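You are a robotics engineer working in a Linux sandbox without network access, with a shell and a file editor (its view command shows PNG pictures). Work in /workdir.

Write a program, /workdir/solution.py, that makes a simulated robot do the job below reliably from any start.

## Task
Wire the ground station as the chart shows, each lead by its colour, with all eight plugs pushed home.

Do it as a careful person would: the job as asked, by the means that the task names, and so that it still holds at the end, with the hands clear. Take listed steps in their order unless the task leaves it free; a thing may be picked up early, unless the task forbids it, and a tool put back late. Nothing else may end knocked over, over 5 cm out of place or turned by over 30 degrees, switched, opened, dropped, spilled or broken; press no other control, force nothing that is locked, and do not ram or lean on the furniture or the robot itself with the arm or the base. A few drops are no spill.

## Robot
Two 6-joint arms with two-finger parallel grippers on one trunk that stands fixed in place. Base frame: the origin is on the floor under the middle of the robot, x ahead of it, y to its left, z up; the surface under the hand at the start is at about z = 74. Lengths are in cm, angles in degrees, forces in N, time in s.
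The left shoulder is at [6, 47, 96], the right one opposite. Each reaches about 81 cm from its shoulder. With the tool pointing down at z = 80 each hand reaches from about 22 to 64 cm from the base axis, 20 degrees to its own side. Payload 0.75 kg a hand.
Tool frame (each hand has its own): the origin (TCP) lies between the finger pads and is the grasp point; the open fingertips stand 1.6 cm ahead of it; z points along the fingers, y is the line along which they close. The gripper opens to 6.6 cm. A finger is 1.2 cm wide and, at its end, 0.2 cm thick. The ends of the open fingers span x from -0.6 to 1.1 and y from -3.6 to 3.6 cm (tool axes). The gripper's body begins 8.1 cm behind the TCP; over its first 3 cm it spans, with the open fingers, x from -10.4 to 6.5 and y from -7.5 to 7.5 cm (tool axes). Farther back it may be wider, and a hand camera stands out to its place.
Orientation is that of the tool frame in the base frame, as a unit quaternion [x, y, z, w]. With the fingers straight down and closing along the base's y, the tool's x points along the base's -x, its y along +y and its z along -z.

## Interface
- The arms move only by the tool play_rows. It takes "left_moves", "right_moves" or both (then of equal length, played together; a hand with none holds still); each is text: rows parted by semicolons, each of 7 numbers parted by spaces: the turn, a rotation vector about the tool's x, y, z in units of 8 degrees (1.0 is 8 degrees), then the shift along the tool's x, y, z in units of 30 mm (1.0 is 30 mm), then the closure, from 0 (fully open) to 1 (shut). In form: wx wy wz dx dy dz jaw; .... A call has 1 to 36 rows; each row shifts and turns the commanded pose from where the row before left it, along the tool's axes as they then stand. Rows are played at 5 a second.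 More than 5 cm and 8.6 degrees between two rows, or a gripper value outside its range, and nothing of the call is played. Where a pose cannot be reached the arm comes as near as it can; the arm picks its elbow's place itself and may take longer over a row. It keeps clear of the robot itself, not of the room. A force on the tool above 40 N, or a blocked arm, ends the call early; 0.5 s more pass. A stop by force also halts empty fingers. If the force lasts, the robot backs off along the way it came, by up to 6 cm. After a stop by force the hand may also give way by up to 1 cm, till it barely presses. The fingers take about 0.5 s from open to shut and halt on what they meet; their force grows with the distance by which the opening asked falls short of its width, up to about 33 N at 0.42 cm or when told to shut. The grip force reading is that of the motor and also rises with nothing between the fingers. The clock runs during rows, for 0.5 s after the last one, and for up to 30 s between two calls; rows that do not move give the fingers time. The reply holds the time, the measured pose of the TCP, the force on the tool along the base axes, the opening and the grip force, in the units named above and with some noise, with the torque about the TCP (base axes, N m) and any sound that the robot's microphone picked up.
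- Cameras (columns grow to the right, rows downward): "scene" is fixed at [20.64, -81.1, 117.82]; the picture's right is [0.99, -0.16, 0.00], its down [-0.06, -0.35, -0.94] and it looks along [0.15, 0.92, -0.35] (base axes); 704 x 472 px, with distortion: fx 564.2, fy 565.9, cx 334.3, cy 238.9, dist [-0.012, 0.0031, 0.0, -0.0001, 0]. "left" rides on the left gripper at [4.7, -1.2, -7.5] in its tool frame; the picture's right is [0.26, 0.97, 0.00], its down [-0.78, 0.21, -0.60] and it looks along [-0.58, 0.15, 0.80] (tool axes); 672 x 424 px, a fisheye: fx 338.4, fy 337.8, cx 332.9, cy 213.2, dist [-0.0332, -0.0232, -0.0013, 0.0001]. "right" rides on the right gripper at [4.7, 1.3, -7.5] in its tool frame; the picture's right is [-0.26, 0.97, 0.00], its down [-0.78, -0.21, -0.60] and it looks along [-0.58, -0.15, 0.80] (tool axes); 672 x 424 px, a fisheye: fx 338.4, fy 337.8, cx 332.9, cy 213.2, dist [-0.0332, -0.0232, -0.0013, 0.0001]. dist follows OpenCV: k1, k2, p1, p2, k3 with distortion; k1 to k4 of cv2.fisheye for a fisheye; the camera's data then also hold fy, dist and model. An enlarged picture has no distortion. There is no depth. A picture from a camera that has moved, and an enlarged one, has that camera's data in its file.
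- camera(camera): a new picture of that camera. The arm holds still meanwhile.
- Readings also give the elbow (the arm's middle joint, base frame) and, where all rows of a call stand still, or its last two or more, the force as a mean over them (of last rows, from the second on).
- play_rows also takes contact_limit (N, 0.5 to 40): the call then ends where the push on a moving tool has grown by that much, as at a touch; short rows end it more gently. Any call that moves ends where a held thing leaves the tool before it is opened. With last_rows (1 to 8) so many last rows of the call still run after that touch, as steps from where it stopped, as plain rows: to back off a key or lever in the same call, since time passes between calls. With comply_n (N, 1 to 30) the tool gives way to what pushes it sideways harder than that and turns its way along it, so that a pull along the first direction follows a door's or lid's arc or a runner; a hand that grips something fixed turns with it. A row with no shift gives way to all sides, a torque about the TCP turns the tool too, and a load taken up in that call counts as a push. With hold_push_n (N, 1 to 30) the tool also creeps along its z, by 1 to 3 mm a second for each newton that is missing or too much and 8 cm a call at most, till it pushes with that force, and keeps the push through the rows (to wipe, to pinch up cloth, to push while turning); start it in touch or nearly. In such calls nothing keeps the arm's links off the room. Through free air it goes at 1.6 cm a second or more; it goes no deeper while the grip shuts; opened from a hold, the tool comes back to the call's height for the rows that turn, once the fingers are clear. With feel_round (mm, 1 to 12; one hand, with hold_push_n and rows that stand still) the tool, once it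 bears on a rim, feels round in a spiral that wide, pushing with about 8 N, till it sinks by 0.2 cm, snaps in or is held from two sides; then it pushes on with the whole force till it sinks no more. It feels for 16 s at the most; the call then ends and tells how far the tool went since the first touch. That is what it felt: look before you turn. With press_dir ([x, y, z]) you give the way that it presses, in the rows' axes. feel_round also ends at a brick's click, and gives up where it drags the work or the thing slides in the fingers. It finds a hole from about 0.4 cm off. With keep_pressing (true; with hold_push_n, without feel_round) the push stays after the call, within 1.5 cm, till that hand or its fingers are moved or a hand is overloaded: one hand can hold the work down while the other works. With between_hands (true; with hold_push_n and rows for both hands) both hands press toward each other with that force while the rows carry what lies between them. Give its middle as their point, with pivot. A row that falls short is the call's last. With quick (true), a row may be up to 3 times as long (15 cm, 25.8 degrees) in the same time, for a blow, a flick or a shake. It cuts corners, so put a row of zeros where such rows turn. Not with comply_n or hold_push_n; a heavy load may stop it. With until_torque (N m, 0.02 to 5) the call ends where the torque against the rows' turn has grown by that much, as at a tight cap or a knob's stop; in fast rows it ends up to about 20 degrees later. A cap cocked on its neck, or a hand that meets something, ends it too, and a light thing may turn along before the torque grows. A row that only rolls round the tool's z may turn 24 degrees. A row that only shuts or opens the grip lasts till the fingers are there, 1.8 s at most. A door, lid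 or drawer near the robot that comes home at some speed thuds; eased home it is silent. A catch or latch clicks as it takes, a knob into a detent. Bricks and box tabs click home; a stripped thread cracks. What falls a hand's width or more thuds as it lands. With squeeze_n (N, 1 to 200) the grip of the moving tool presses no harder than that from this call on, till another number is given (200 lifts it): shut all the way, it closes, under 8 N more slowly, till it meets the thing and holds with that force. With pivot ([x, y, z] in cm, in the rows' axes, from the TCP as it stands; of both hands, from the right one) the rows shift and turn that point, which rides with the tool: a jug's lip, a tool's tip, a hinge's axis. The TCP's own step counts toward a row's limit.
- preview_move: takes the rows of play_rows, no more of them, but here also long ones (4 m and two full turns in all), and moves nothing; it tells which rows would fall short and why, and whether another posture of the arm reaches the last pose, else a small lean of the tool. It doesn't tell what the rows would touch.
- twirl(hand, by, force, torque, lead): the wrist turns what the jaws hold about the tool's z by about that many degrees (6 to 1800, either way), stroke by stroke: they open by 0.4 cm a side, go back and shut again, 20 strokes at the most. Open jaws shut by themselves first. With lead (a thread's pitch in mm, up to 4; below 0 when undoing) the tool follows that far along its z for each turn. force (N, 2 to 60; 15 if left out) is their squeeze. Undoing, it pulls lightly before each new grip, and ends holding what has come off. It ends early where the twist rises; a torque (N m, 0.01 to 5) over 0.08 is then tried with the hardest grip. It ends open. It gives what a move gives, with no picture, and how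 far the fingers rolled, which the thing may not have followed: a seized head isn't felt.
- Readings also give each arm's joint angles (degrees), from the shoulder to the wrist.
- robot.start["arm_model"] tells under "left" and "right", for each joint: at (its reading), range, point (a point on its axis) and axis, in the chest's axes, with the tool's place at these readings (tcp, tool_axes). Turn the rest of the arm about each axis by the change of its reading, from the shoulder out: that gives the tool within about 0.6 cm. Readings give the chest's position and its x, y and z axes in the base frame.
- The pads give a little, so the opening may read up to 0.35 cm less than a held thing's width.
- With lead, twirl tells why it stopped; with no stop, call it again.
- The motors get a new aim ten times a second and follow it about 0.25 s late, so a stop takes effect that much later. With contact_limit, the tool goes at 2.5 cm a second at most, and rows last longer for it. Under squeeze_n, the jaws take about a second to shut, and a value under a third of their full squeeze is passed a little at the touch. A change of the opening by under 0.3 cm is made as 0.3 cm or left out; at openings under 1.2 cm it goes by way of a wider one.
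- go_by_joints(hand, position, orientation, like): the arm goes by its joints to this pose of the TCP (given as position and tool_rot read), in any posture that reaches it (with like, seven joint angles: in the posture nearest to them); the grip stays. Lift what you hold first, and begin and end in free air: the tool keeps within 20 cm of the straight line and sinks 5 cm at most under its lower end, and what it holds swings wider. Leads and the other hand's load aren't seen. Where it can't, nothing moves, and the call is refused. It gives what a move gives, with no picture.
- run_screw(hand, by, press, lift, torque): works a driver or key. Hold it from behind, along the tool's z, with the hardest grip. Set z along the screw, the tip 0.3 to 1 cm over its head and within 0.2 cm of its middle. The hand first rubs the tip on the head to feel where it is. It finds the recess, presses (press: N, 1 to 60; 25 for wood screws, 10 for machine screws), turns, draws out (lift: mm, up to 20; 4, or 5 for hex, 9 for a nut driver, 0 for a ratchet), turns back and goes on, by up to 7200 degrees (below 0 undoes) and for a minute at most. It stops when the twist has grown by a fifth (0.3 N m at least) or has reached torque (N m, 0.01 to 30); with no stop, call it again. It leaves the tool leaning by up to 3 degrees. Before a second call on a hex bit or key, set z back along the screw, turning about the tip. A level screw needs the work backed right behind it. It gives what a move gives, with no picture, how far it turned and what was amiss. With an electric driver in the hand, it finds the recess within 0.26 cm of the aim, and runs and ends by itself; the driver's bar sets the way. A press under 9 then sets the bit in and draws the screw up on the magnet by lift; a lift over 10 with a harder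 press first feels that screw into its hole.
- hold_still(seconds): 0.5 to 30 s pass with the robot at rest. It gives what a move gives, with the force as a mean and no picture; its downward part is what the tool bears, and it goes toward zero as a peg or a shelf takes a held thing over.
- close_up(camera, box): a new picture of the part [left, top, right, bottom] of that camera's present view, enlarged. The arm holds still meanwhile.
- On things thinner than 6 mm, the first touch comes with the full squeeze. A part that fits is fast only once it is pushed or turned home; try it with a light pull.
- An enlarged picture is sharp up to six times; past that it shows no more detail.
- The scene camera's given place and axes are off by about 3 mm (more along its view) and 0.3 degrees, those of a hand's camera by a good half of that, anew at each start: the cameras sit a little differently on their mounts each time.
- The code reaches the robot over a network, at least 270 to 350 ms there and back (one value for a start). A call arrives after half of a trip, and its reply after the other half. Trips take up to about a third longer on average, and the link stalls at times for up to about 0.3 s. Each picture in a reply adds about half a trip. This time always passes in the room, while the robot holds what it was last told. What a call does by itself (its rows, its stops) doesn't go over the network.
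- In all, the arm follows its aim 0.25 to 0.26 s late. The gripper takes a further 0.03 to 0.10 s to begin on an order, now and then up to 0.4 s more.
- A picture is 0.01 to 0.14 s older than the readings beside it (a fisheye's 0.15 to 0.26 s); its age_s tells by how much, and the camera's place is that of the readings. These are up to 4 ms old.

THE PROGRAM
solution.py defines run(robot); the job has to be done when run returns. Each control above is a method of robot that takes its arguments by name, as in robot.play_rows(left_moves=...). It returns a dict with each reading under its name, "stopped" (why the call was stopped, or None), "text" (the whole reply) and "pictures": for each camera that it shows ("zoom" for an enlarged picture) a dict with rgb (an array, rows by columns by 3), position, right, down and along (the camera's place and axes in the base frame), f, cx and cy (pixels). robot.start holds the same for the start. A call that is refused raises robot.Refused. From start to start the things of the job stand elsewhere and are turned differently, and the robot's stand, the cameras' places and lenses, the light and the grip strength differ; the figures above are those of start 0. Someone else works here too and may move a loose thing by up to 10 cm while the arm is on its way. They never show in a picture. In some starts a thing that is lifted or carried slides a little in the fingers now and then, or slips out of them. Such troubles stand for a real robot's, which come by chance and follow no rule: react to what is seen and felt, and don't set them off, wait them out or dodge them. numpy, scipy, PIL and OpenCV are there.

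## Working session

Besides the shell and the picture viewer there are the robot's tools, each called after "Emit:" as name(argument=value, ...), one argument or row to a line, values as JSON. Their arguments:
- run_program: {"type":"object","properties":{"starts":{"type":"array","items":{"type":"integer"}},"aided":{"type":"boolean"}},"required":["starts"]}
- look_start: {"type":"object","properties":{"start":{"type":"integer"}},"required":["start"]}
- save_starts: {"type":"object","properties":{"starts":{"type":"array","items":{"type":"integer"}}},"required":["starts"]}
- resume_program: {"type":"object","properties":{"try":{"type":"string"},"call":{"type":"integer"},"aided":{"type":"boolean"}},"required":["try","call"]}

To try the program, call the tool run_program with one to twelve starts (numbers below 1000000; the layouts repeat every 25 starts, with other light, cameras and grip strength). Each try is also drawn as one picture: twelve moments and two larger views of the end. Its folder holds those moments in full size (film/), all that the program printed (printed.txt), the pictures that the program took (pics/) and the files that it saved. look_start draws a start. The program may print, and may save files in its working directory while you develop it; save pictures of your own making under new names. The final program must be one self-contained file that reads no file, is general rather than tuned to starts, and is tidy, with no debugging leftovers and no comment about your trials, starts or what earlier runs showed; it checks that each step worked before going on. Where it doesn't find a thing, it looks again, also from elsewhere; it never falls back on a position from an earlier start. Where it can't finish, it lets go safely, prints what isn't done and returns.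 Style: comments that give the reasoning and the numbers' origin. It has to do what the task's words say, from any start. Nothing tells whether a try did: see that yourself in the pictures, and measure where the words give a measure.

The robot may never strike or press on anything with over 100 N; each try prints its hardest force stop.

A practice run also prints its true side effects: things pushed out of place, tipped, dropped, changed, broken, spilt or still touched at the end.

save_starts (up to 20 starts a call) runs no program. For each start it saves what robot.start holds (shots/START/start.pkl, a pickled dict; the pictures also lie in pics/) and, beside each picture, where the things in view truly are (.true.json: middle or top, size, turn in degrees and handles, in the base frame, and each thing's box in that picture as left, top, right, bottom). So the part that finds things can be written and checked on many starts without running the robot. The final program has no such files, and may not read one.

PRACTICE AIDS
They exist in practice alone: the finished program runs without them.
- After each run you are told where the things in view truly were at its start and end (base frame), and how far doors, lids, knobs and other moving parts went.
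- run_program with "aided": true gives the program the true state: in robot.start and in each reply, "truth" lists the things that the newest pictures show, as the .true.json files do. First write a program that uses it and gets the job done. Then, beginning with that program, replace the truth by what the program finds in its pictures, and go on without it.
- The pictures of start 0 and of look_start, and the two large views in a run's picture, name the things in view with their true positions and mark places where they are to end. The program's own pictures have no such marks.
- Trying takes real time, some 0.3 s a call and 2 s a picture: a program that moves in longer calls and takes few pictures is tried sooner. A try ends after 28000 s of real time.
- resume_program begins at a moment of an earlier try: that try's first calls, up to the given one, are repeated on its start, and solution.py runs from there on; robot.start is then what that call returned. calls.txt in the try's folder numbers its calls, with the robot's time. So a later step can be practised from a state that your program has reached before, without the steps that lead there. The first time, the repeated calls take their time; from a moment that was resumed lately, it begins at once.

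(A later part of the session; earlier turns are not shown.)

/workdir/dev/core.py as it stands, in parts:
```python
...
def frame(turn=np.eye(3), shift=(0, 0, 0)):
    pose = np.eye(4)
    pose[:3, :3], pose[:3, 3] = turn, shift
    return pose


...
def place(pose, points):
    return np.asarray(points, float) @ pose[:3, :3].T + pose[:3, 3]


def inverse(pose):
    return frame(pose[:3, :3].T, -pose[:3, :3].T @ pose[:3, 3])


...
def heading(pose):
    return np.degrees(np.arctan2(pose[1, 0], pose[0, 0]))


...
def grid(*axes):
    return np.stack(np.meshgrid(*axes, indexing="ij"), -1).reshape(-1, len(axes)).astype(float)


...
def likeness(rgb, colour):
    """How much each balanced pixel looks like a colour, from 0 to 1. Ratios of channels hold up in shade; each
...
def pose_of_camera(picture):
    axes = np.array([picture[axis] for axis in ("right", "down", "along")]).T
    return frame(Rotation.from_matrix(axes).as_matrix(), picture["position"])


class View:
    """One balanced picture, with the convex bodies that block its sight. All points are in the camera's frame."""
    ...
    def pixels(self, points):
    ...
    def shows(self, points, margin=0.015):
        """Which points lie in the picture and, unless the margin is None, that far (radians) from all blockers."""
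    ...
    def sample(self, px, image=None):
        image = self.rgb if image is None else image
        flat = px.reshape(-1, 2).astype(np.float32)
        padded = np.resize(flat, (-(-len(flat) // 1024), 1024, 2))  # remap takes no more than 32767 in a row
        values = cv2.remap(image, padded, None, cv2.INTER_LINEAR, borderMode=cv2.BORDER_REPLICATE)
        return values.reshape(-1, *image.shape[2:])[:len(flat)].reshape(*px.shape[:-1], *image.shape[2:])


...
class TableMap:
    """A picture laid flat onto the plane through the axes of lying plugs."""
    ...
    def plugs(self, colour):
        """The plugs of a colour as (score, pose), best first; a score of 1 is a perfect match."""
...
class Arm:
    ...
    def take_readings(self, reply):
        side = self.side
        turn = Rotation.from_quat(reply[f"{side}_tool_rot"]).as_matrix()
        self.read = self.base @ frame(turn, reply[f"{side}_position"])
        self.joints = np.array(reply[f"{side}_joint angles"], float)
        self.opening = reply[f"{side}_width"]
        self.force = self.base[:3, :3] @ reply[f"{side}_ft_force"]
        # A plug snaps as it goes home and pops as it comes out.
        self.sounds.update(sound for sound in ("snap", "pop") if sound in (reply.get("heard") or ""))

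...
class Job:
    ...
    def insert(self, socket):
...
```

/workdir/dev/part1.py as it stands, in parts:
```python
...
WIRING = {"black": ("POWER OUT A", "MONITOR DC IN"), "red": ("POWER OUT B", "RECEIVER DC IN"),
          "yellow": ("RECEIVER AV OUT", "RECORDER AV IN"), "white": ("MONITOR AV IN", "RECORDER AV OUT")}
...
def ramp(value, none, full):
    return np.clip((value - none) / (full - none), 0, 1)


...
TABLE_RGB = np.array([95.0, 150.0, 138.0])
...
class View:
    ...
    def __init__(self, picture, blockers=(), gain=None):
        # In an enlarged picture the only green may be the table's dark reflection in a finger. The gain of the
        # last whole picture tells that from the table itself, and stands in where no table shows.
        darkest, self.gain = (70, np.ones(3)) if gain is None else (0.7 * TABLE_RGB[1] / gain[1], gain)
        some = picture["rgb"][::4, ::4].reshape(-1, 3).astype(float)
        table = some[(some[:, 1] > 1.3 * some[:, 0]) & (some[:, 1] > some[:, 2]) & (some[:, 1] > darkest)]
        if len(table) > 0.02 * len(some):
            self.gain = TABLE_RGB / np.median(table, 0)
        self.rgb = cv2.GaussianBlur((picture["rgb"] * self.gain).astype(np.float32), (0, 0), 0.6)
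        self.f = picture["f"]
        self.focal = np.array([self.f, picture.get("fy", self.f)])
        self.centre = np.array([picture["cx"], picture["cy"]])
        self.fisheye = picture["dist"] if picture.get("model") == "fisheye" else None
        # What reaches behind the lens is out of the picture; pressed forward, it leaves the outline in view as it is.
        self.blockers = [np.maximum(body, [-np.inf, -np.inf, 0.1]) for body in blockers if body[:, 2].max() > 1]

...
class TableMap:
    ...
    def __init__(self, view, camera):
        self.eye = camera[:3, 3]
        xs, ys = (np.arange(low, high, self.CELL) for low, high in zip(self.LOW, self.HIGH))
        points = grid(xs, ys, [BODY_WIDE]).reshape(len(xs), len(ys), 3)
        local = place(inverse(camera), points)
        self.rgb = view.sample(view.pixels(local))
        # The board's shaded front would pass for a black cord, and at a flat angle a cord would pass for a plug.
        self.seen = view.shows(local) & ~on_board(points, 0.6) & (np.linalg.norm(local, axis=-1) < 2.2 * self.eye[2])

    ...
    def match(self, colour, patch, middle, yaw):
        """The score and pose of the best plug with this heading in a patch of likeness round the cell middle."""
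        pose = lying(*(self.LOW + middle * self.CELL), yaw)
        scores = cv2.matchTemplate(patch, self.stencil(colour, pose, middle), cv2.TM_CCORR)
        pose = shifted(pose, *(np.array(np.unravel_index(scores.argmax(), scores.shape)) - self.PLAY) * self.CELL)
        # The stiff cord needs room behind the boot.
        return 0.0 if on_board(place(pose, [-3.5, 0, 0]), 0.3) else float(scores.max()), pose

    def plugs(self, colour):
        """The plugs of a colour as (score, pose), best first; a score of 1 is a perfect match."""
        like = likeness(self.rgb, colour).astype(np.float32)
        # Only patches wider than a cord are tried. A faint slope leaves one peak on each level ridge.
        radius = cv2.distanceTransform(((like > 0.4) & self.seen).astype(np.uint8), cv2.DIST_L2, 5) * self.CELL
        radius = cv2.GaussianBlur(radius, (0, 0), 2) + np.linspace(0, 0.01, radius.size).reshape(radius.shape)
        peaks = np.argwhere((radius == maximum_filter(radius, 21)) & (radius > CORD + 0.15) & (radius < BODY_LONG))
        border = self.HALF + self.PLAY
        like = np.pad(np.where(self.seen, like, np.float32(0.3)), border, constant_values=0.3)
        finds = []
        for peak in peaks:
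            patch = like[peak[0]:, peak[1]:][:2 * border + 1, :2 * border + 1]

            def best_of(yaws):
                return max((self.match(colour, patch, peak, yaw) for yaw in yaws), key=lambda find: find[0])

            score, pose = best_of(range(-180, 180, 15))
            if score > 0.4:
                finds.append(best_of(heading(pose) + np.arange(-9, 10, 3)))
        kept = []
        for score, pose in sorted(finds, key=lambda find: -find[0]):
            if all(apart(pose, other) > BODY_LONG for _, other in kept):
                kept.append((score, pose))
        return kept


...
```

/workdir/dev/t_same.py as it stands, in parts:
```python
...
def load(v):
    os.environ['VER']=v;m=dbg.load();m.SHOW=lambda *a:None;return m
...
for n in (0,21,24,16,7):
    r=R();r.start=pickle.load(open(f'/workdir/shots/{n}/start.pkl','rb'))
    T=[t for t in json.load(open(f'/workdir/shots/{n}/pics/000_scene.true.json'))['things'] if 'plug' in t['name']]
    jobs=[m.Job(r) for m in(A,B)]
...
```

View /workdir/pics/a.png

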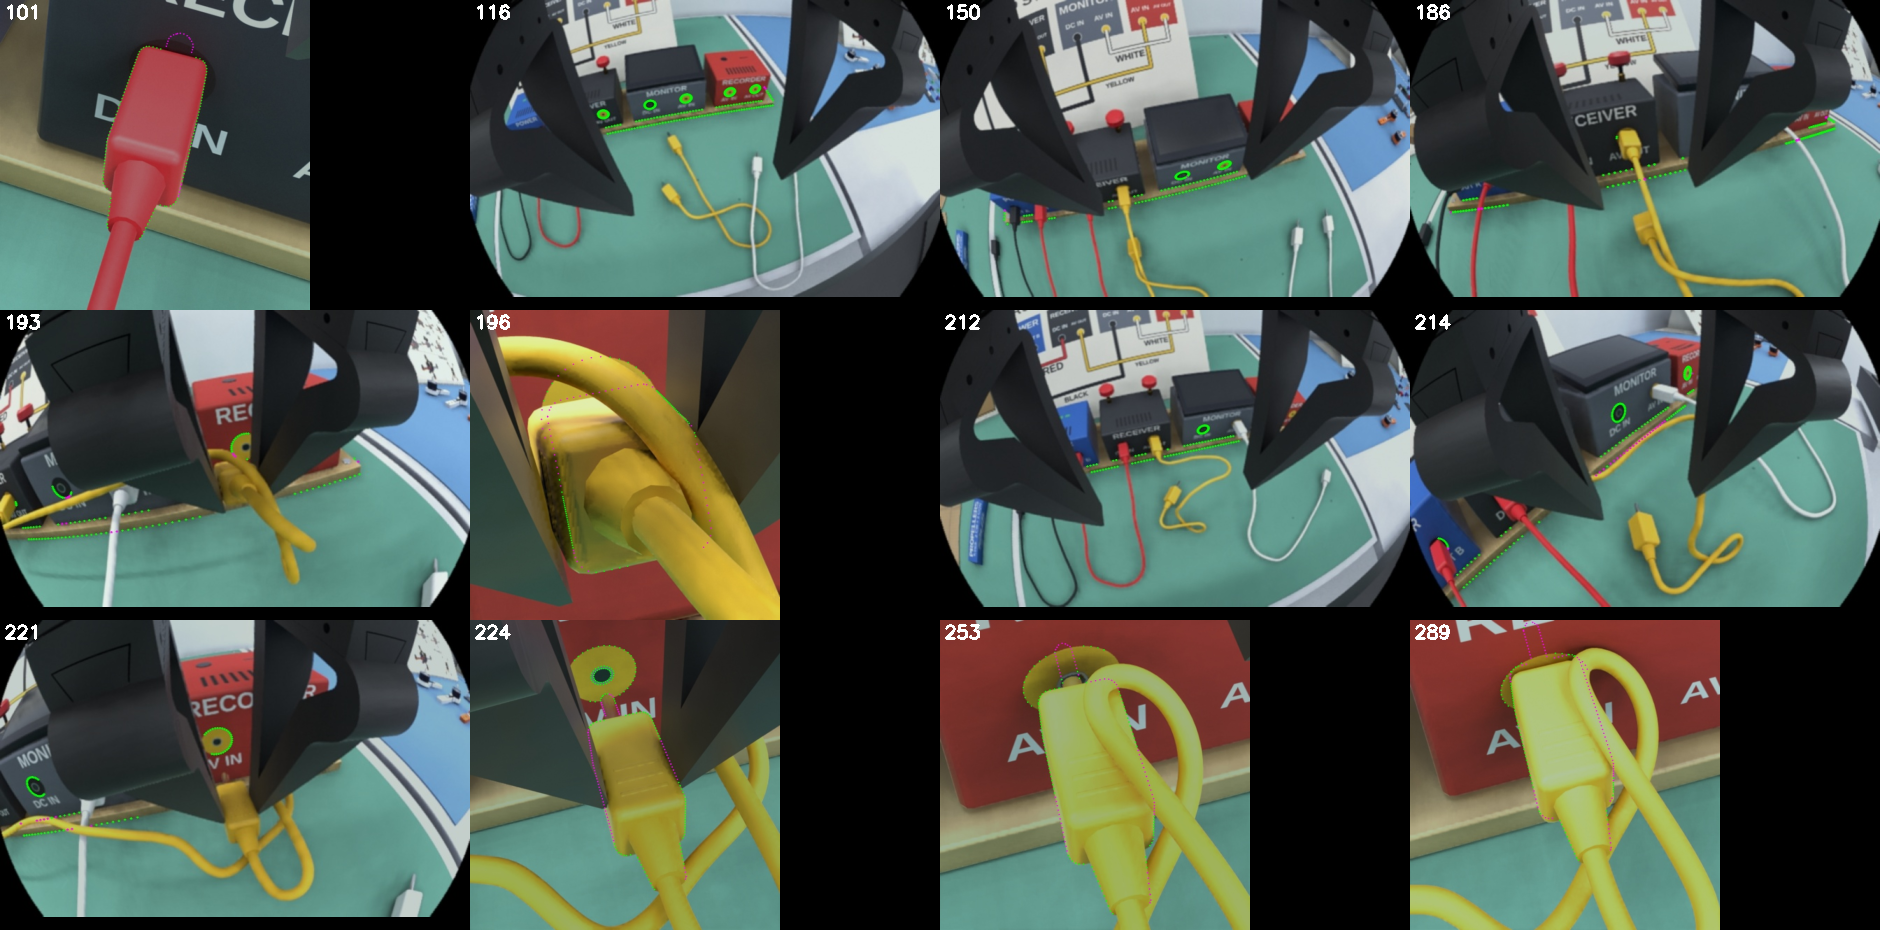

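```bash
cd /workdir; cat dev/t_map.py | head -50; ls shots | wc -l; du -sh shots runs; df -h . | tail -1; python - <<'E'
import glob,pickle,collections
c=collections.Counter()
for d in sorted(glob.glob('/workdir/runs/0*_start*')):
    fs=sorted(glob.glob(d+'/raw/*.pkl'))
    if fs:
        r=pickle.load(open(fs[len(fs)//2],'rb'));c[d.split('/')[-1][:3],r.get('truth') is not None]+=len(fs)
print(c)
E
```

```text
import sys,pickle,os;sys.path.insert(0,'/workdir/dev')
import dbg,numpy as np,cv2
m=dbg.load()
def view_of(r):
    p=dict(r['pic']);p['rgb']=cv2.imdecode(p['rgb'],1);return m.View(p,r['blockers'])
colour=sys.argv[1];x,y=map(float,sys.argv[2].split(','));ims=[]
for a in sys.argv[3:]:
    run,ns=a.split(':')
    for n in map(int,ns.split(',')):
        r=pickle.load(open(f'/workdir/runs/{run}/raw/{n:03d}.pkl','rb'));v=view_of(r)
        F=[f for f in r['fits'] if f['caller']=='fit_station'];best=max(F,key=lambda x:sum(c[0] for c in x['shares'].values()))
        cam=m.inverse(best['pose']);t=m.TableMap(v,cam,m.MAP_LOW,m.MAP_HIGH)
        P=t.plugs(colour);print(n,[(round(s,2),*np.round(p[:2,3],1).tolist(),round(m.heading(p))) for s,p in P[:4]])
        i,j=((np.array([x,y])-m.MAP_LOW)/0.1).astype(int);sl=np.s_[max(0,i-70):i+50,j-60:j+60]
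        a=np.clip(t.rgb[...,::-1],0,255)*np.where(t.seen,1,0.6)[...,None];b=np.repeat(255*m.likeness(t.rgb,colour)[...,None],3,2);b[~t.seen]=(90,0,0)
        im=np.vstack([a[sl][::-1,::-1],b[sl][::-1,::-1]]).astype(np.uint8);im=cv2.resize(im,(300,600));cv2.putText(im,str(n),(4,18),0,0.6,(255,255,255),2);ims.append(im)
if os.path.exists('/workdir/pics/a.png'):os.remove('/workdir/pics/a.png')
cv2.imwrite('/workdir/pics/a.png',np.hstack(ims))
25
97M	shots
11G	runs
/dev/vda        252G   14G   69G  17% /
Counter({('020', False): 1684, ('027', False): 1565, ('022', False): 1245, ('018', False): 1117, ('024', False): 1084, ('017', False): 869, ('015', False): 274, ('013', False): 161, ('019', False): 131, ('025', False): 109, ('026', False): 94, ('012', False): 56, ('016', False): 46, ('008', True): 42, ('009', True): 42, ('010', True): 42, ('011', True): 2})
```

Emit:
save_starts(
  starts=[300,301,302,303,304,305,306,307,308,309,310,311,312,313,314,315,316,317,318,319],
)

```text
shots/300: start.pkl, pics/000_scene.true.json, pics/000_right.true.json, pics/000_left.true.json
shots/301: start.pkl, pics/000_scene.true.json, pics/000_right.true.json, pics/000_left.true.json
shots/302: start.pkl, pics/000_scene.true.json, pics/000_right.true.json, pics/000_left.true.json
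shots/303: start.pkl, pics/000_scene.true.json, pics/000_right.true.json, pics/000_left.true.json
shots/304: start.pkl, pics/000_scene.true.json, pics/000_right.true.json, pics/000_left.true.json
shots/305: start.pkl, pics/000_scene.true.json, pics/000_right.true.json, pics/000_left.true.json
shots/306: start.pkl, pics/000_scene.true.json, pics/000_right.true.json, pics/000_left.true.json
shots/307: start.pkl, pics/000_scene.true.json, pics/000_right.true.json, pics/000_left.true.json
shots/308: start.pkl, pics/000_scene.true.json, pics/000_right.true.json, pics/000_left.true.json
shots/309: start.pkl, pics/000_scene.true.json, pics/000_right.true.json, pics/000_left.true.json
shots/310: start.pkl, pics/000_scene.true.json, pics/000_right.true.json, pics/000_left.true.json
shots/311: start.pkl, pics/000_scene.true.json, pics/000_right.true.json, pics/000_left.true.json
shots/312: start.pkl, pics/000_scene.true.json, pics/000_right.true.json, pics/000_left.true.json
shots/313: start.pkl, pics/000_scene.true.json, pics/000_right.true.json, pics/000_left.true.json
shots/314: start.pkl, pics/000_scene.true.json, pics/000_right.true.json, pics/000_left.true.json
shots/315: start.pkl, pics/000_scene.true.json, pics/000_right.true.json, pics/000_left.true.json
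shots/316: start.pkl, pics/000_scene.true.json, pics/000_right.true.json, pics/000_left.true.json
shots/317: start.pkl, pics/000_scene.true.json, pics/000_right.true.json, pics/000_left.true.json
shots/318: start.pkl, pics/000_scene.true.json, pics/000_right.true.json, pics/000_left.true.json
shots/319: start.pkl, pics/000_scene.true.json, pics/000_right.true.json, pics/000_left.true.json
```

Emit:
save_starts(
  starts=[320,321,322,323,324,325,326,327,328,329,330,331,332,333,334,335,336,337,338,339],
)

```text
shots/320: start.pkl, pics/000_scene.true.json, pics/000_right.true.json, pics/000_left.true.json
shots/321: start.pkl, pics/000_scene.true.json, pics/000_right.true.json, pics/000_left.true.json
shots/322: start.pkl, pics/000_scene.true.json, pics/000_right.true.json, pics/000_left.true.json
shots/323: start.pkl, pics/000_scene.true.json, pics/000_right.true.json, pics/000_left.true.json
shots/324: start.pkl, pics/000_scene.true.json, pics/000_right.true.json, pics/000_left.true.json
shots/325: start.pkl, pics/000_scene.true.json, pics/000_right.true.json, pics/000_left.true.json
shots/326: start.pkl, pics/000_scene.true.json, pics/000_right.true.json, pics/000_left.true.json
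shots/327: start.pkl, pics/000_scene.true.json, pics/000_right.true.json, pics/000_left.true.json
shots/328: start.pkl, pics/000_scene.true.json, pics/000_right.true.json, pics/000_left.true.json
shots/329: start.pkl, pics/000_scene.true.json, pics/000_right.true.json, pics/000_left.true.json
shots/330: start.pkl, pics/000_scene.true.json, pics/000_right.true.json, pics/000_left.true.json
shots/331: start.pkl, pics/000_scene.true.json, pics/000_right.true.json, pics/000_left.true.json
shots/332: start.pkl, pics/000_scene.true.json, pics/000_right.true.json, pics/000_left.true.json
shots/333: start.pkl, pics/000_scene.true.json, pics/000_right.true.json, pics/000_left.true.json
shots/334: start.pkl, pics/000_scene.true.json, pics/000_right.true.json, pics/000_left.true.json
shots/335: start.pkl, pics/000_scene.true.json, pics/000_right.true.json, pics/000_left.true.json
shots/336: start.pkl, pics/000_scene.true.json, pics/000_right.true.json, pics/000_left.true.json
shots/337: start.pkl, pics/000_scene.true.json, pics/000_right.true.json, pics/000_left.true.json
shots/338: start.pkl, pics/000_scene.true.json, pics/000_right.true.json, pics/000_left.true.json
shots/339: start.pkl, pics/000_scene.true.json, pics/000_right.true.json, pics/000_left.true.json
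```

Emit:
save_starts(
  starts=[340,341,342,343,344,345,346,347,348,349,350,351,352,353,354,355,356,357,358,359],
)

```text
shots/340: start.pkl, pics/000_scene.true.json, pics/000_right.true.json, pics/000_left.true.json
shots/341: start.pkl, pics/000_scene.true.json, pics/000_right.true.json, pics/000_left.true.json
shots/342: start.pkl, pics/000_scene.true.json, pics/000_right.true.json, pics/000_left.true.json
shots/343: start.pkl, pics/000_scene.true.json, pics/000_right.true.json, pics/000_left.true.json
shots/344: start.pkl, pics/000_scene.true.json, pics/000_right.true.json, pics/000_left.true.json
shots/345: start.pkl, pics/000_scene.true.json, pics/000_right.true.json, pics/000_left.true.json
shots/346: start.pkl, pics/000_scene.true.json, pics/000_right.true.json, pics/000_left.true.json
shots/347: start.pkl, pics/000_scene.true.json, pics/000_right.true.json, pics/000_left.true.json
shots/348: start.pkl, pics/000_scene.true.json, pics/000_right.true.json, pics/000_left.true.json
shots/349: start.pkl, pics/000_scene.true.json, pics/000_right.true.json, pics/000_left.true.json
shots/350: start.pkl, pics/000_scene.true.json, pics/000_right.true.json, pics/000_left.true.json
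shots/351: start.pkl, pics/000_scene.true.json, pics/000_right.true.json, pics/000_left.true.json
shots/352: start.pkl, pics/000_scene.true.json, pics/000_right.true.json, pics/000_left.true.json
shots/353: start.pkl, pics/000_scene.true.json, pics/000_right.true.json, pics/000_left.true.json
shots/354: start.pkl, pics/000_scene.true.json, pics/000_right.true.json, pics/000_left.true.json
shots/355: start.pkl, pics/000_scene.true.json, pics/000_right.true.json, pics/000_left.true.json
shots/356: start.pkl, pics/000_scene.true.json, pics/000_right.true.json, pics/000_left.true.json
shots/357: start.pkl, pics/000_scene.true.json, pics/000_right.true.json, pics/000_left.true.json
shots/358: start.pkl, pics/000_scene.true.json, pics/000_right.true.json, pics/000_left.true.json
shots/359: start.pkl, pics/000_scene.true.json, pics/000_right.true.json, pics/000_left.true.json
```

Emit:
save_starts(
  starts=[360,361,362,363,364,365,366,367,368,369,370,371,372,373,374,375,376,377,378,379],
)

```text
shots/360: start.pkl, pics/000_scene.true.json, pics/000_right.true.json, pics/000_left.true.json
shots/361: start.pkl, pics/000_scene.true.json, pics/000_right.true.json, pics/000_left.true.json
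shots/362: start.pkl, pics/000_scene.true.json, pics/000_right.true.json, pics/000_left.true.json
shots/363: start.pkl, pics/000_scene.true.json, pics/000_right.true.json, pics/000_left.true.json
shots/364: start.pkl, pics/000_scene.true.json, pics/000_right.true.json, pics/000_left.true.json
shots/365: start.pkl, pics/000_scene.true.json, pics/000_right.true.json, pics/000_left.true.json
shots/366: start.pkl, pics/000_scene.true.json, pics/000_right.true.json, pics/000_left.true.json
shots/367: start.pkl, pics/000_scene.true.json, pics/000_right.true.json, pics/000_left.true.json
shots/368: start.pkl, pics/000_scene.true.json, pics/000_right.true.json, pics/000_left.true.json
shots/369: start.pkl, pics/000_scene.true.json, pics/000_right.true.json, pics/000_left.true.json
shots/370: start.pkl, pics/000_scene.true.json, pics/000_right.true.json, pics/000_left.true.json
shots/371: start.pkl, pics/000_scene.true.json, pics/000_right.true.json, pics/000_left.true.json
shots/372: start.pkl, pics/000_scene.true.json, pics/000_right.true.json, pics/000_left.true.json
shots/373: start.pkl, pics/000_scene.true.json, pics/000_right.true.json, pics/000_left.true.json
shots/374: start.pkl, pics/000_scene.true.json, pics/000_right.true.json, pics/000_left.true.json
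shots/375: start.pkl, pics/000_scene.true.json, pics/000_right.true.json, pics/000_left.true.json
shots/376: start.pkl, pics/000_scene.true.json, pics/000_right.true.json, pics/000_left.true.json
shots/377: start.pkl, pics/000_scene.true.json, pics/000_right.true.json, pics/000_left.true.json
shots/378: start.pkl, pics/000_scene.true.json, pics/000_right.true.json, pics/000_left.true.json
shots/379: start.pkl, pics/000_scene.true.json, pics/000_right.true.json, pics/000_left.true.json
```

Emit:
save_starts(
  starts=[380,381,382,383,384,385,386,387,388,389,390,391,392,393,394,395,396,397,224,47],
)

```text
shots/380: start.pkl, pics/000_scene.true.json, pics/000_right.true.json, pics/000_left.true.json
shots/381: start.pkl, pics/000_scene.true.json, pics/000_right.true.json, pics/000_left.true.json
shots/382: start.pkl, pics/000_scene.true.json, pics/000_right.true.json, pics/000_left.true.json
shots/383: start.pkl, pics/000_scene.true.json, pics/000_right.true.json, pics/000_left.true.json
shots/384: start.pkl, pics/000_scene.true.json, pics/000_right.true.json, pics/000_left.true.json
shots/385: start.pkl, pics/000_scene.true.json, pics/000_right.true.json, pics/000_left.true.json
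shots/386: start.pkl, pics/000_scene.true.json, pics/000_right.true.json, pics/000_left.true.json
shots/387: start.pkl, pics/000_scene.true.json, pics/000_right.true.json, pics/000_left.true.json
shots/388: start.pkl, pics/000_scene.true.json, pics/000_right.true.json, pics/000_left.true.json
shots/389: start.pkl, pics/000_scene.true.json, pics/000_right.true.json, pics/000_left.true.json
shots/390: start.pkl, pics/000_scene.true.json, pics/000_right.true.json, pics/000_left.true.json
shots/391: start.pkl, pics/000_scene.true.json, pics/000_right.true.json, pics/000_left.true.json
shots/392: start.pkl, pics/000_scene.true.json, pics/000_right.true.json, pics/000_left.true.json
shots/393: start.pkl, pics/000_scene.true.json, pics/000_right.true.json, pics/000_left.true.json
shots/394: start.pkl, pics/000_scene.true.json, pics/000_right.true.json, pics/000_left.true.json
shots/395: start.pkl, pics/000_scene.true.json, pics/000_right.true.json, pics/000_left.true.json
shots/396: start.pkl, pics/000_scene.true.json, pics/000_right.true.json, pics/000_left.true.json
shots/397: start.pkl, pics/000_scene.true.json, pics/000_right.true.json, pics/000_left.true.json
shots/224: start.pkl, pics/000_scene.true.json, pics/000_right.true.json, pics/000_left.true.json
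shots/47: start.pkl, pics/000_scene.true.json, pics/000_right.true.json, pics/000_left.true.json
```

```bash
cd /workdir; python - <<'E'
import pickle,cv2,numpy as np,glob,os
rows=[]
for d in glob.glob('shots/*'):
    S=pickle.load(open(d+'/start.pkl','rb'))
    for cam,p in S['pictures'].items():
        i=p['rgb'];s=i[::4,::4].reshape(-1,3).astype(float);t=s[(s[:,1]>1.3*s[:,0])&(s[:,1]>s[:,2])&(s[:,1]>70)]
        g=cv2.cvtColor(i,cv2.COLOR_RGB2GRAY).astype(np.float32);noise=np.median(np.abs(g-cv2.GaussianBlur(g,(0,0),1))[100:-100,150:-150])
        med=np.median(t,0) if len(t) else np.zeros(3)
        rows.append((med[1],int(d[6:]),cam,med,len(t)/len(s),(s[:,1]>252).mean(),noise,med[1]/max(med[0],1),med[1]/max(med[2],1)))
def show(R):
    for r in R:print(r[1],r[2],r[3],*np.round(r[4:],2))
print(len(rows))
for k,name in((0,'green'),(4,'share'),(6,'noise'),(7,'g/r'),(8,'g/b')):
    rows.sort(key=lambda r:r[k]);print('--',name,np.round(np.percentile([r[k] for r in rows],[1,5,50,95,99]),2));show(rows[:4]+rows[-5:] if k==0 else rows[:3] if k in(4,7,8) else rows[-2:])
E
```

```text
375
-- green [113.74 122.   152.   193.3  231.08]
336 right [55. 97. 84.] 0.0 0.0 0.64 1.76 1.15
306 scene [ 60. 100.  95.] 0.16 0.0 0.94 1.67 1.05
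350 scene [ 67. 106.  96.] 0.2 0.0 1.39 1.58 1.1
309 right [ 70. 113. 104.] 0.21 0.0 0.6 1.61 1.09
341 left [148. 229. 222.] 0.36 0.08 1.4 1.55 1.03
337 left [154. 237. 228.] 0.3 0.15 0.62 1.54 1.04
361 left [161. 248. 243.] 0.15 0.36 0.89 1.54 1.02
47 left [172. 254. 240.] 0.19 0.46 0.56 1.48 1.06
224 right [173. 254. 236.] 0.2 0.41 0.52 1.47 1.08
-- share [0.07 0.14 0.22 0.36 0.38]
336 right [55. 97. 84.] 0.0 0.0 0.64 1.76 1.15
377 scene [ 97.  140.  136.5] 0.0 0.0 1.49 1.44 1.03
317 left [107.  150.  143.5] 0.0 0.0 0.81 1.4 1.05
-- noise [0.53 0.58 0.91 1.63 1.87]
391 scene [ 79. 120. 107.] 0.16 0.0 2.01 1.52 1.12
23 scene [ 84. 132. 119.] 0.18 0.0 2.1 1.57 1.11
-- g/r [1.41 1.46 1.55 1.64 1.69]
342 left [127. 176. 152.] 0.36 0.0 1.48 1.39 1.16
317 left [107.  150.  143.5] 0.0 0.0 0.81 1.4 1.05
364 left [136. 192. 167.] 0.29 0.05 1.24 1.41 1.15
-- g/b [1.01 1.03 1.08 1.15 1.16]
366 left [110. 180. 179.] 0.22 0.01 0.7 1.64 1.01
317 scene [ 89. 144. 143.] 0.05 0.0 0.64 1.62 1.01
357 right [ 80. 142. 141.] 0.12 0.0 0.73 1.78 1.01
```

```bash
cd /workdir; python - <<'E'
import pickle,cv2,numpy as np,glob,os
ims=[]
for n,cam in((336,'right'),(377,'scene'),(317,'left'),(317,'scene'),(357,'right'),(342,'left'),(361,'left'),(306,'scene')):
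    i=pickle.load(open(f'shots/{n}/start.pkl','rb'))['pictures'][cam]['rgb'][...,::-1];i=cv2.resize(i if cam=='scene' else i[::-1,::-1],(470,300),interpolation=cv2.INTER_AREA).copy();cv2.putText(i,f'{n} {cam}',(4,18),0,0.6,(0,255,255),2);ims.append(i)
os.remove('pics/a.png');cv2.imwrite('pics/a.png',np.vstack([np.hstack(ims[k:k+4]) for k in (0,4)]))
# true table colour via geometry: sample points on the table before the station
import sys,json;sys.path.insert(0,'dev');import dbg;m=dbg.load()
rows=[]
for d in glob.glob('shots/*'):
    S=pickle.load(open(d+'/start.pkl','rb'));T=[t for t in json.load(open(d+'/pics/000_scene.true.json'))['things'] if 'plug' in t['name']];c=np.mean([t['centre'] for t in T],0)
    P=m.grid(c[0]+np.arange(-10,4,0.7),c[1]+np.arange(-20,20,0.7),[74])
    for cam,p in S['pictures'].items():
        mount=m.inverse(m.frame(m.Rotation.from_quat(S['left_tool_rot' if cam=='scene' else cam+'_tool_rot']).as_matrix(),S['left_position' if cam=='scene' else cam+'_position']))@m.pose_of_camera(p)
        v=m.View(p,[] if cam=='scene' else [m.place(m.inverse(mount),(m.FINGER+[0,3.3,0])*[1,s,1]) for s in(1,-1)]);L=m.place(m.inverse(m.pose_of_camera(p)),P);ok=v.shows(L,0.05)
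        if ok.sum()<40:continue
        med=np.median(v.sample(v.pixels(L[ok]),p['rgb']),0);rows.append((int(d[6:]),cam,med,med[1]/med[0],med[1]/med[2],np.round(med*v.gain)))
print(len(rows))
for k in(3,4):
    rows.sort(key=lambda r:r[k]);print(np.round(np.percentile([r[k] for r in rows],[1,5,50,95,99]),2))
    for r in rows[:4]+rows[-3:]:print(*r[:3],*np.round(r[3:5],2),r[5])
E
```

```text
375
[1.38 1.43 1.52 1.62 1.65]
12 scene [91.  92.5 88. ] 1.02 1.05 [89. 97. 95.]
386 scene [ 93.5 105.  104. ] 1.12 1.01 [104. 120. 120.]
342 left [132. 181. 156.] 1.37 1.16 [ 99. 154. 142.]
362 left [121. 167. 141.] 1.38 1.18 [ 88. 135. 124.]
319 right [106. 177. 175.] 1.67 1.01 [ 97. 151. 139.]
371 right [ 78. 133. 131.] 1.71 1.02 [ 93. 145. 134.]
357 right [ 80. 141. 139.] 1.76 1.01 [ 95. 149. 136.]
[1.   1.03 1.09 1.16 1.18]
336 right [106. 152. 163.] 1.43 0.93 [106. 152. 163.]
377 scene [111. 169. 174.] 1.52 0.97 [111. 169. 174.]
317 left [112. 180. 185.] 1.61 0.97 [112. 180. 185.]
361 left [174. 254. 254.] 1.46 1.0 [103. 154. 144.]
362 left [121. 167. 141.] 1.38 1.18 [ 88. 135. 124.]
333 scene [ 82. 124. 104.] 1.51 1.19 [ 97. 152. 138.]
11 scene [ 96. 142. 118.] 1.48 1.2 [ 97. 144. 124.]
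```

View /workdir/pics/a.png

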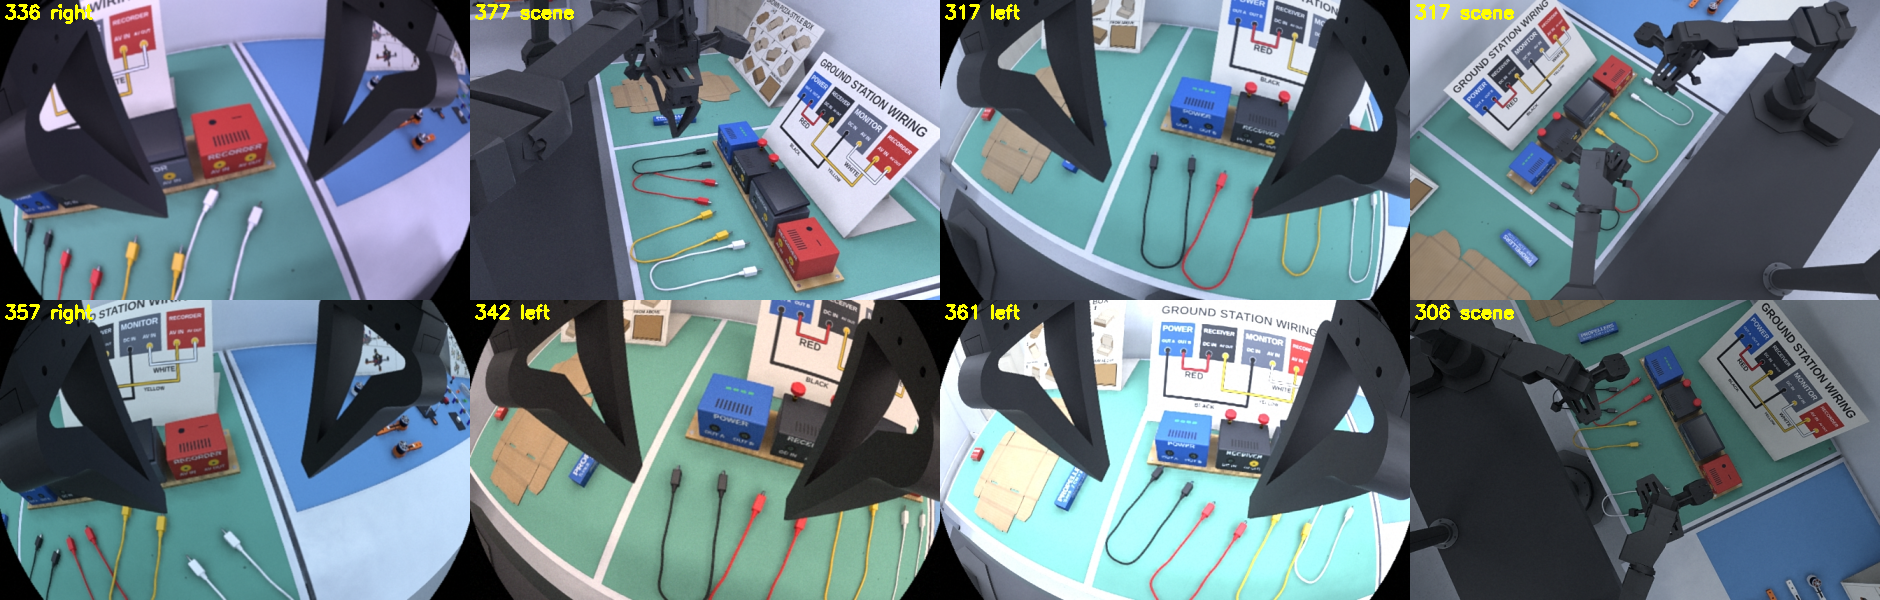

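```bash
cd /workdir; cat > dev/lib1.py <<'E'
"""helpers for offline tests on logged views and saved starts"""
import sys,pickle,os,glob,json;sys.path.insert(0,'/workdir/dev')
import dbg,numpy as np,cv2
def load(v=''):
    os.environ['VER']=v;m=dbg.load();m.SHOW=lambda *a:None;return m
def rec(run,n):return pickle.load(open(f'/workdir/runs/{run}/raw/{n:03d}.pkl','rb'))
def pic(r):
    p=dict(r['pic']);p['rgb']=cv2.imdecode(p['rgb'],1) if p['rgb'].ndim<3 else p['rgb'];return p
def cam_of(m,r):
    F=[f for f in r['fits'] if f['caller']=='fit_station']
    if not F:return r['camera']
    best=max(F,key=lambda x:sum(c[0] for c in x['shares'].values()))
    return m.inverse(best['pose']) if sum(c[0] for c in best['shares'].values())>30 else r['camera']
def save(im):
    if os.path.exists('/workdir/pics/a.png'):os.remove('/workdir/pics/a.png')
    cv2.imwrite('/workdir/pics/a.png',im)
def sheet(ims,cols):
    while len(ims)%cols:ims.append(0*ims[0])
    save(np.vstack([np.hstack(ims[k:k+cols]) for k in range(0,len(ims),cols)]))
def fmt(m,P,k=4):return ' '.join(f'({p[0,3]:.0f},{p[1,3]:.0f},{m.heading(p):.0f}:{s:.2f})' for s,p in P[:k])
E
python - <<'E'
import sys;sys.path.insert(0,'/workdir/dev')
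from lib1 import *
m=load();ims=[]
for run,n in(('027_start224',3),('027_start224',5),('027_start224',823),('027_start224',10)):
    r=rec(run,n);p=pic(r);v=m.View(p,r['blockers']);cam=cam_of(m,r);t=m.TableMap(v,cam)
    print(n,v.gain,*[c+' '+fmt(m,t.plugs(c)) for c in m.WIRING],sep=' | ')
    for name,xy in(('y1',(-5.3,-5.9)),('y2',(-8.3,-12.2)),('r1',(-7.6,9)),('r2',(-11.5,3.1)),('w',(-10.2,-17.4)),('t',(-8,-1))):
        if n in(3,10):
            px=v.pixels(m.place(m.inverse(cam),[[*xy,1.4]]));raw=v.sample(px,p['rgb'])[0];b=v.sample(px)[0];print('   ',name,raw,np.round(b),'green %.2f warm %.2f'%((b[1]-b[0])/(b[1]+b[0]),(b[1]-b[2])/(b[1]+b[2])))
    a=np.clip(t.rgb[...,::-1],0,255)*np.where(t.seen,1,0.6)[...,None];b=255*np.stack([m.likeness(t.rgb,c) for c in('white','yellow','red')],-1)*t.seen[...,None]
    ims+=[x[100:320,150:700][::-1,::-1].astype(np.uint8) for x in(a,b)]
sheet(ims[:6],2)
E
```

```text
3 | [0.54 0.59 0.57] | black  | red  | yellow (-5,-6,-24:0.63) | white (-10,-17,-39:1.00) (-14,-23,-39:0.99) (-1,-30,105:0.40)
    y1 [255 255 129] [137. 151.  74.] green 0.05 warm 0.34
    y2 [255 255 135] [137. 151.  77.] green 0.05 warm 0.32
    r1 [254 172 181] [137. 102. 103.] green -0.15 warm -0.01
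    r2 [254 153 161] [137.  90.  92.] green -0.21 warm -0.01
    w [254 255 255] [137. 151. 146.] green 0.05 warm 0.02
    t [193 255 255] [104. 151. 146.] green 0.18 warm 0.02
5 | [0.54 0.59 0.57] | black (-13,21,18:0.83) (-13,14,9:0.62) | red  | yellow (-6,-6,-27:0.42) | white (-14,-23,-39:0.99) (-10,-17,-39:0.77) (-9,30,-12:0.46)
823 | [0.59 0.62 0.62] | black  | red  | yellow  | white 
10 | [0.83 0.89 0.92] | black (-13,21,15:0.94) (-12,14,9:0.84) (-9,-20,117:0.48) | red  | yellow  | white (-11,-16,-39:0.66) (2,31,-9:0.58)
    y1 [30 31 31] [25. 28. 28.] green 0.06 warm -0.01
    y2 [25 27 27] [20. 23. 24.] green 0.08 warm -0.01
    r1 [101  46  49] [83. 42. 45.] green -0.33 warm -0.03
    r2 [35 37 37] [28. 32. 33.] green 0.07 warm -0.01
    w [41 46 44] [34. 41. 40.] green 0.08 warm 0.00
    t [29 34 30] [24. 30. 28.] green 0.11 warm 0.04
```

View /workdir/pics/a.png

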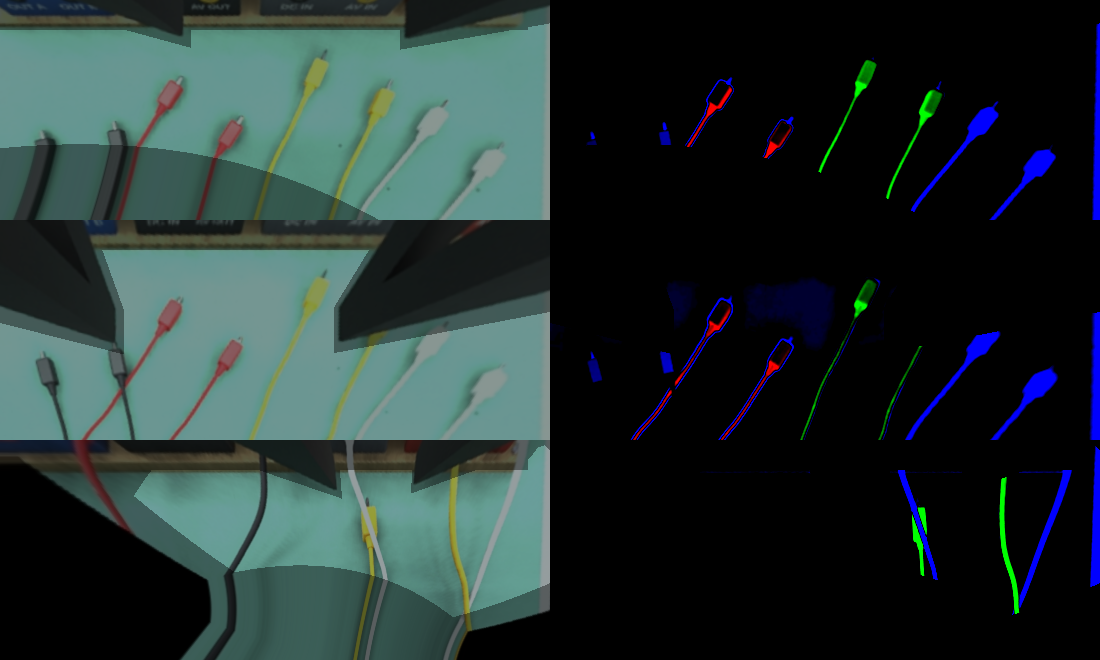

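```bash
cd /workdir; python - <<'E'
p='dev/part1.py';s=open(p).read()
def rep(a,b):
    global s
    assert s.count(a)==1,(s.count(a),a)
    s=s.replace(a,b)
rep('''        some = picture["rgb"][::4, ::4].reshape(-1, 3).astype(float)
        table = some[(some[:, 1] > 1.3 * some[:, 0]) & (some[:, 1] > some[:, 2]) & (some[:, 1] > darkest)]
        if len(table) > 0.02 * len(some):
            self.gain = TABLE_RGB / np.median(table, 0)
        self.rgb = cv2.GaussianBlur((picture["rgb"] * self.gain).astype(np.float32), (0, 0), 0.6)
''','''        raw = picture["rgb"].astype(np.float32)
        r, g, b = raw[::4, ::4].reshape(-1, 3).T
        # A colour cast changes the table's ratios of green to red (1.55) and to blue (1.09) by up to 15 %.
        table = (g > 1.3 * r) & (g > 0.85 * b) & (g > darkest)
        if table.mean() > 0.02:
            self.gain = TABLE_RGB / np.median([r[table], g[table], b[table]], 1)
        # In an overexposed picture red and yellow turn pale where they clip, so there they are deepened again.
        paled = ramp(raw[..., :1], 235, 253) * ramp(self.gain[0], 0.8, 0.55)
        raw = 255 * (raw / 255) ** (1 + 1.5 * paled)
        self.rgb = cv2.GaussianBlur((raw * self.gain).astype(np.float32), (0, 0), 0.6)
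''')
rep('''        self.rgb = view.sample(view.pixels(local))
        # The board's''','''        self.rgb = view.sample(view.pixels(local))
        self.likes = {colour: likeness(self.rgb, colour).astype(np.float32) for colour in WIRING}
        # The board's''')
rep('''    def plugs(self, colour):
        """The plugs of a colour as (score, pose), best first; a score of 1 is a perfect match."""
        like = likeness(self.rgb, colour).astype(np.float32)
''','''    def uncovered(self, colour):
        """The likeness to a colour, with what other cords hide filled in from the 3 mm round about."""
        like = self.likes[colour]
        others = np.max([self.likes[other] for other in WIRING if other != colour], 0)
        hidden = cv2.dilate(cv2.morphologyEx(others * (1 - like), cv2.MORPH_OPEN, None), None) * (1 - like)
        near, known = (cv2.GaussianBlur(image, (0, 0), 3) for image in (like, 1 - hidden))
        return like + hidden * np.minimum(near / (known + 0.02), 1)

    def plugs(self, colour):
        """The plugs of a colour as (score, pose), best first; a score of 1 is a perfect match."""
        like = self.uncovered(colour)
''')
open(p,'w').write(s)
E
cat > /tmp/t1.py <<'E'
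import sys;sys.path.insert(0,'/workdir/dev')
from lib1 import *
A,m=load('_v10'),load();ims=[]
for run,n,c,xy in(('027_start224',3,'red',(-9,6)),('027_start224',5,'yellow',(-6,-6)),('027_start224',823,'yellow',(-6,-11)),('027_start216',277,'yellow',(-7,3)),('027_start216',279,'yellow',(-7,3)),('027_start216',275,'yellow',(-7,3)),('027_start221',270,'yellow',(-11,13)),('027_start221',259,'yellow',(-11,13)),('027_start207',218,'black',(-9,2)),('027_start216',27,'red',(-12,2))):
    r=rec(run,n);p=pic(r);cam=cam_of(m,r);ta,t=(k.TableMap(k.View(p,r['blockers']),cam) for k in(A,m))
    print(n,c,fmt(m,ta.plugs(c)),'=>',fmt(m,t.plugs(c)))
    i,j=((np.array(xy)-t.LOW)/0.1).astype(int);sl=np.s_[max(0,i-70):i+50,j-60:j+60]
    a=np.clip(t.rgb[...,::-1],0,255)*np.where(t.seen,1,0.6)[...,None];b=np.repeat(255*t.uncovered(c)[...,None],3,2);b[~t.seen]=(90,0,0)
    im=np.vstack([a[sl][::-1,::-1],b[sl][::-1,::-1]]).astype(np.uint8);im=cv2.resize(im,(180,360));cv2.putText(im,str(n),(4,18),0,0.6,(255,255,255),2);ims.append(im)
sheet(ims,10)
E
python /tmp/t1.py
```

```text
3 red  => (-8,9,-33:0.93) (-12,3,-33:0.85)
5 yellow (-6,-6,-27:0.42) => (-5,-6,-24:0.99)
823 yellow  => (-7,-11,3:0.86)
277 yellow (-6,4,36:0.53) => (-7,4,39:0.62)
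279 yellow  => (-7,3,39:0.66)
275 yellow  => 
270 yellow (-12,13,90:0.48) => (-12,13,84:0.66)
259 yellow  => 
218 black (-9,2,-33:0.75) => (-9,2,-33:0.87)
27 red (-11,7,-21:0.95) => (-11,7,-21:0.94) (-14,3,-21:0.60)
```

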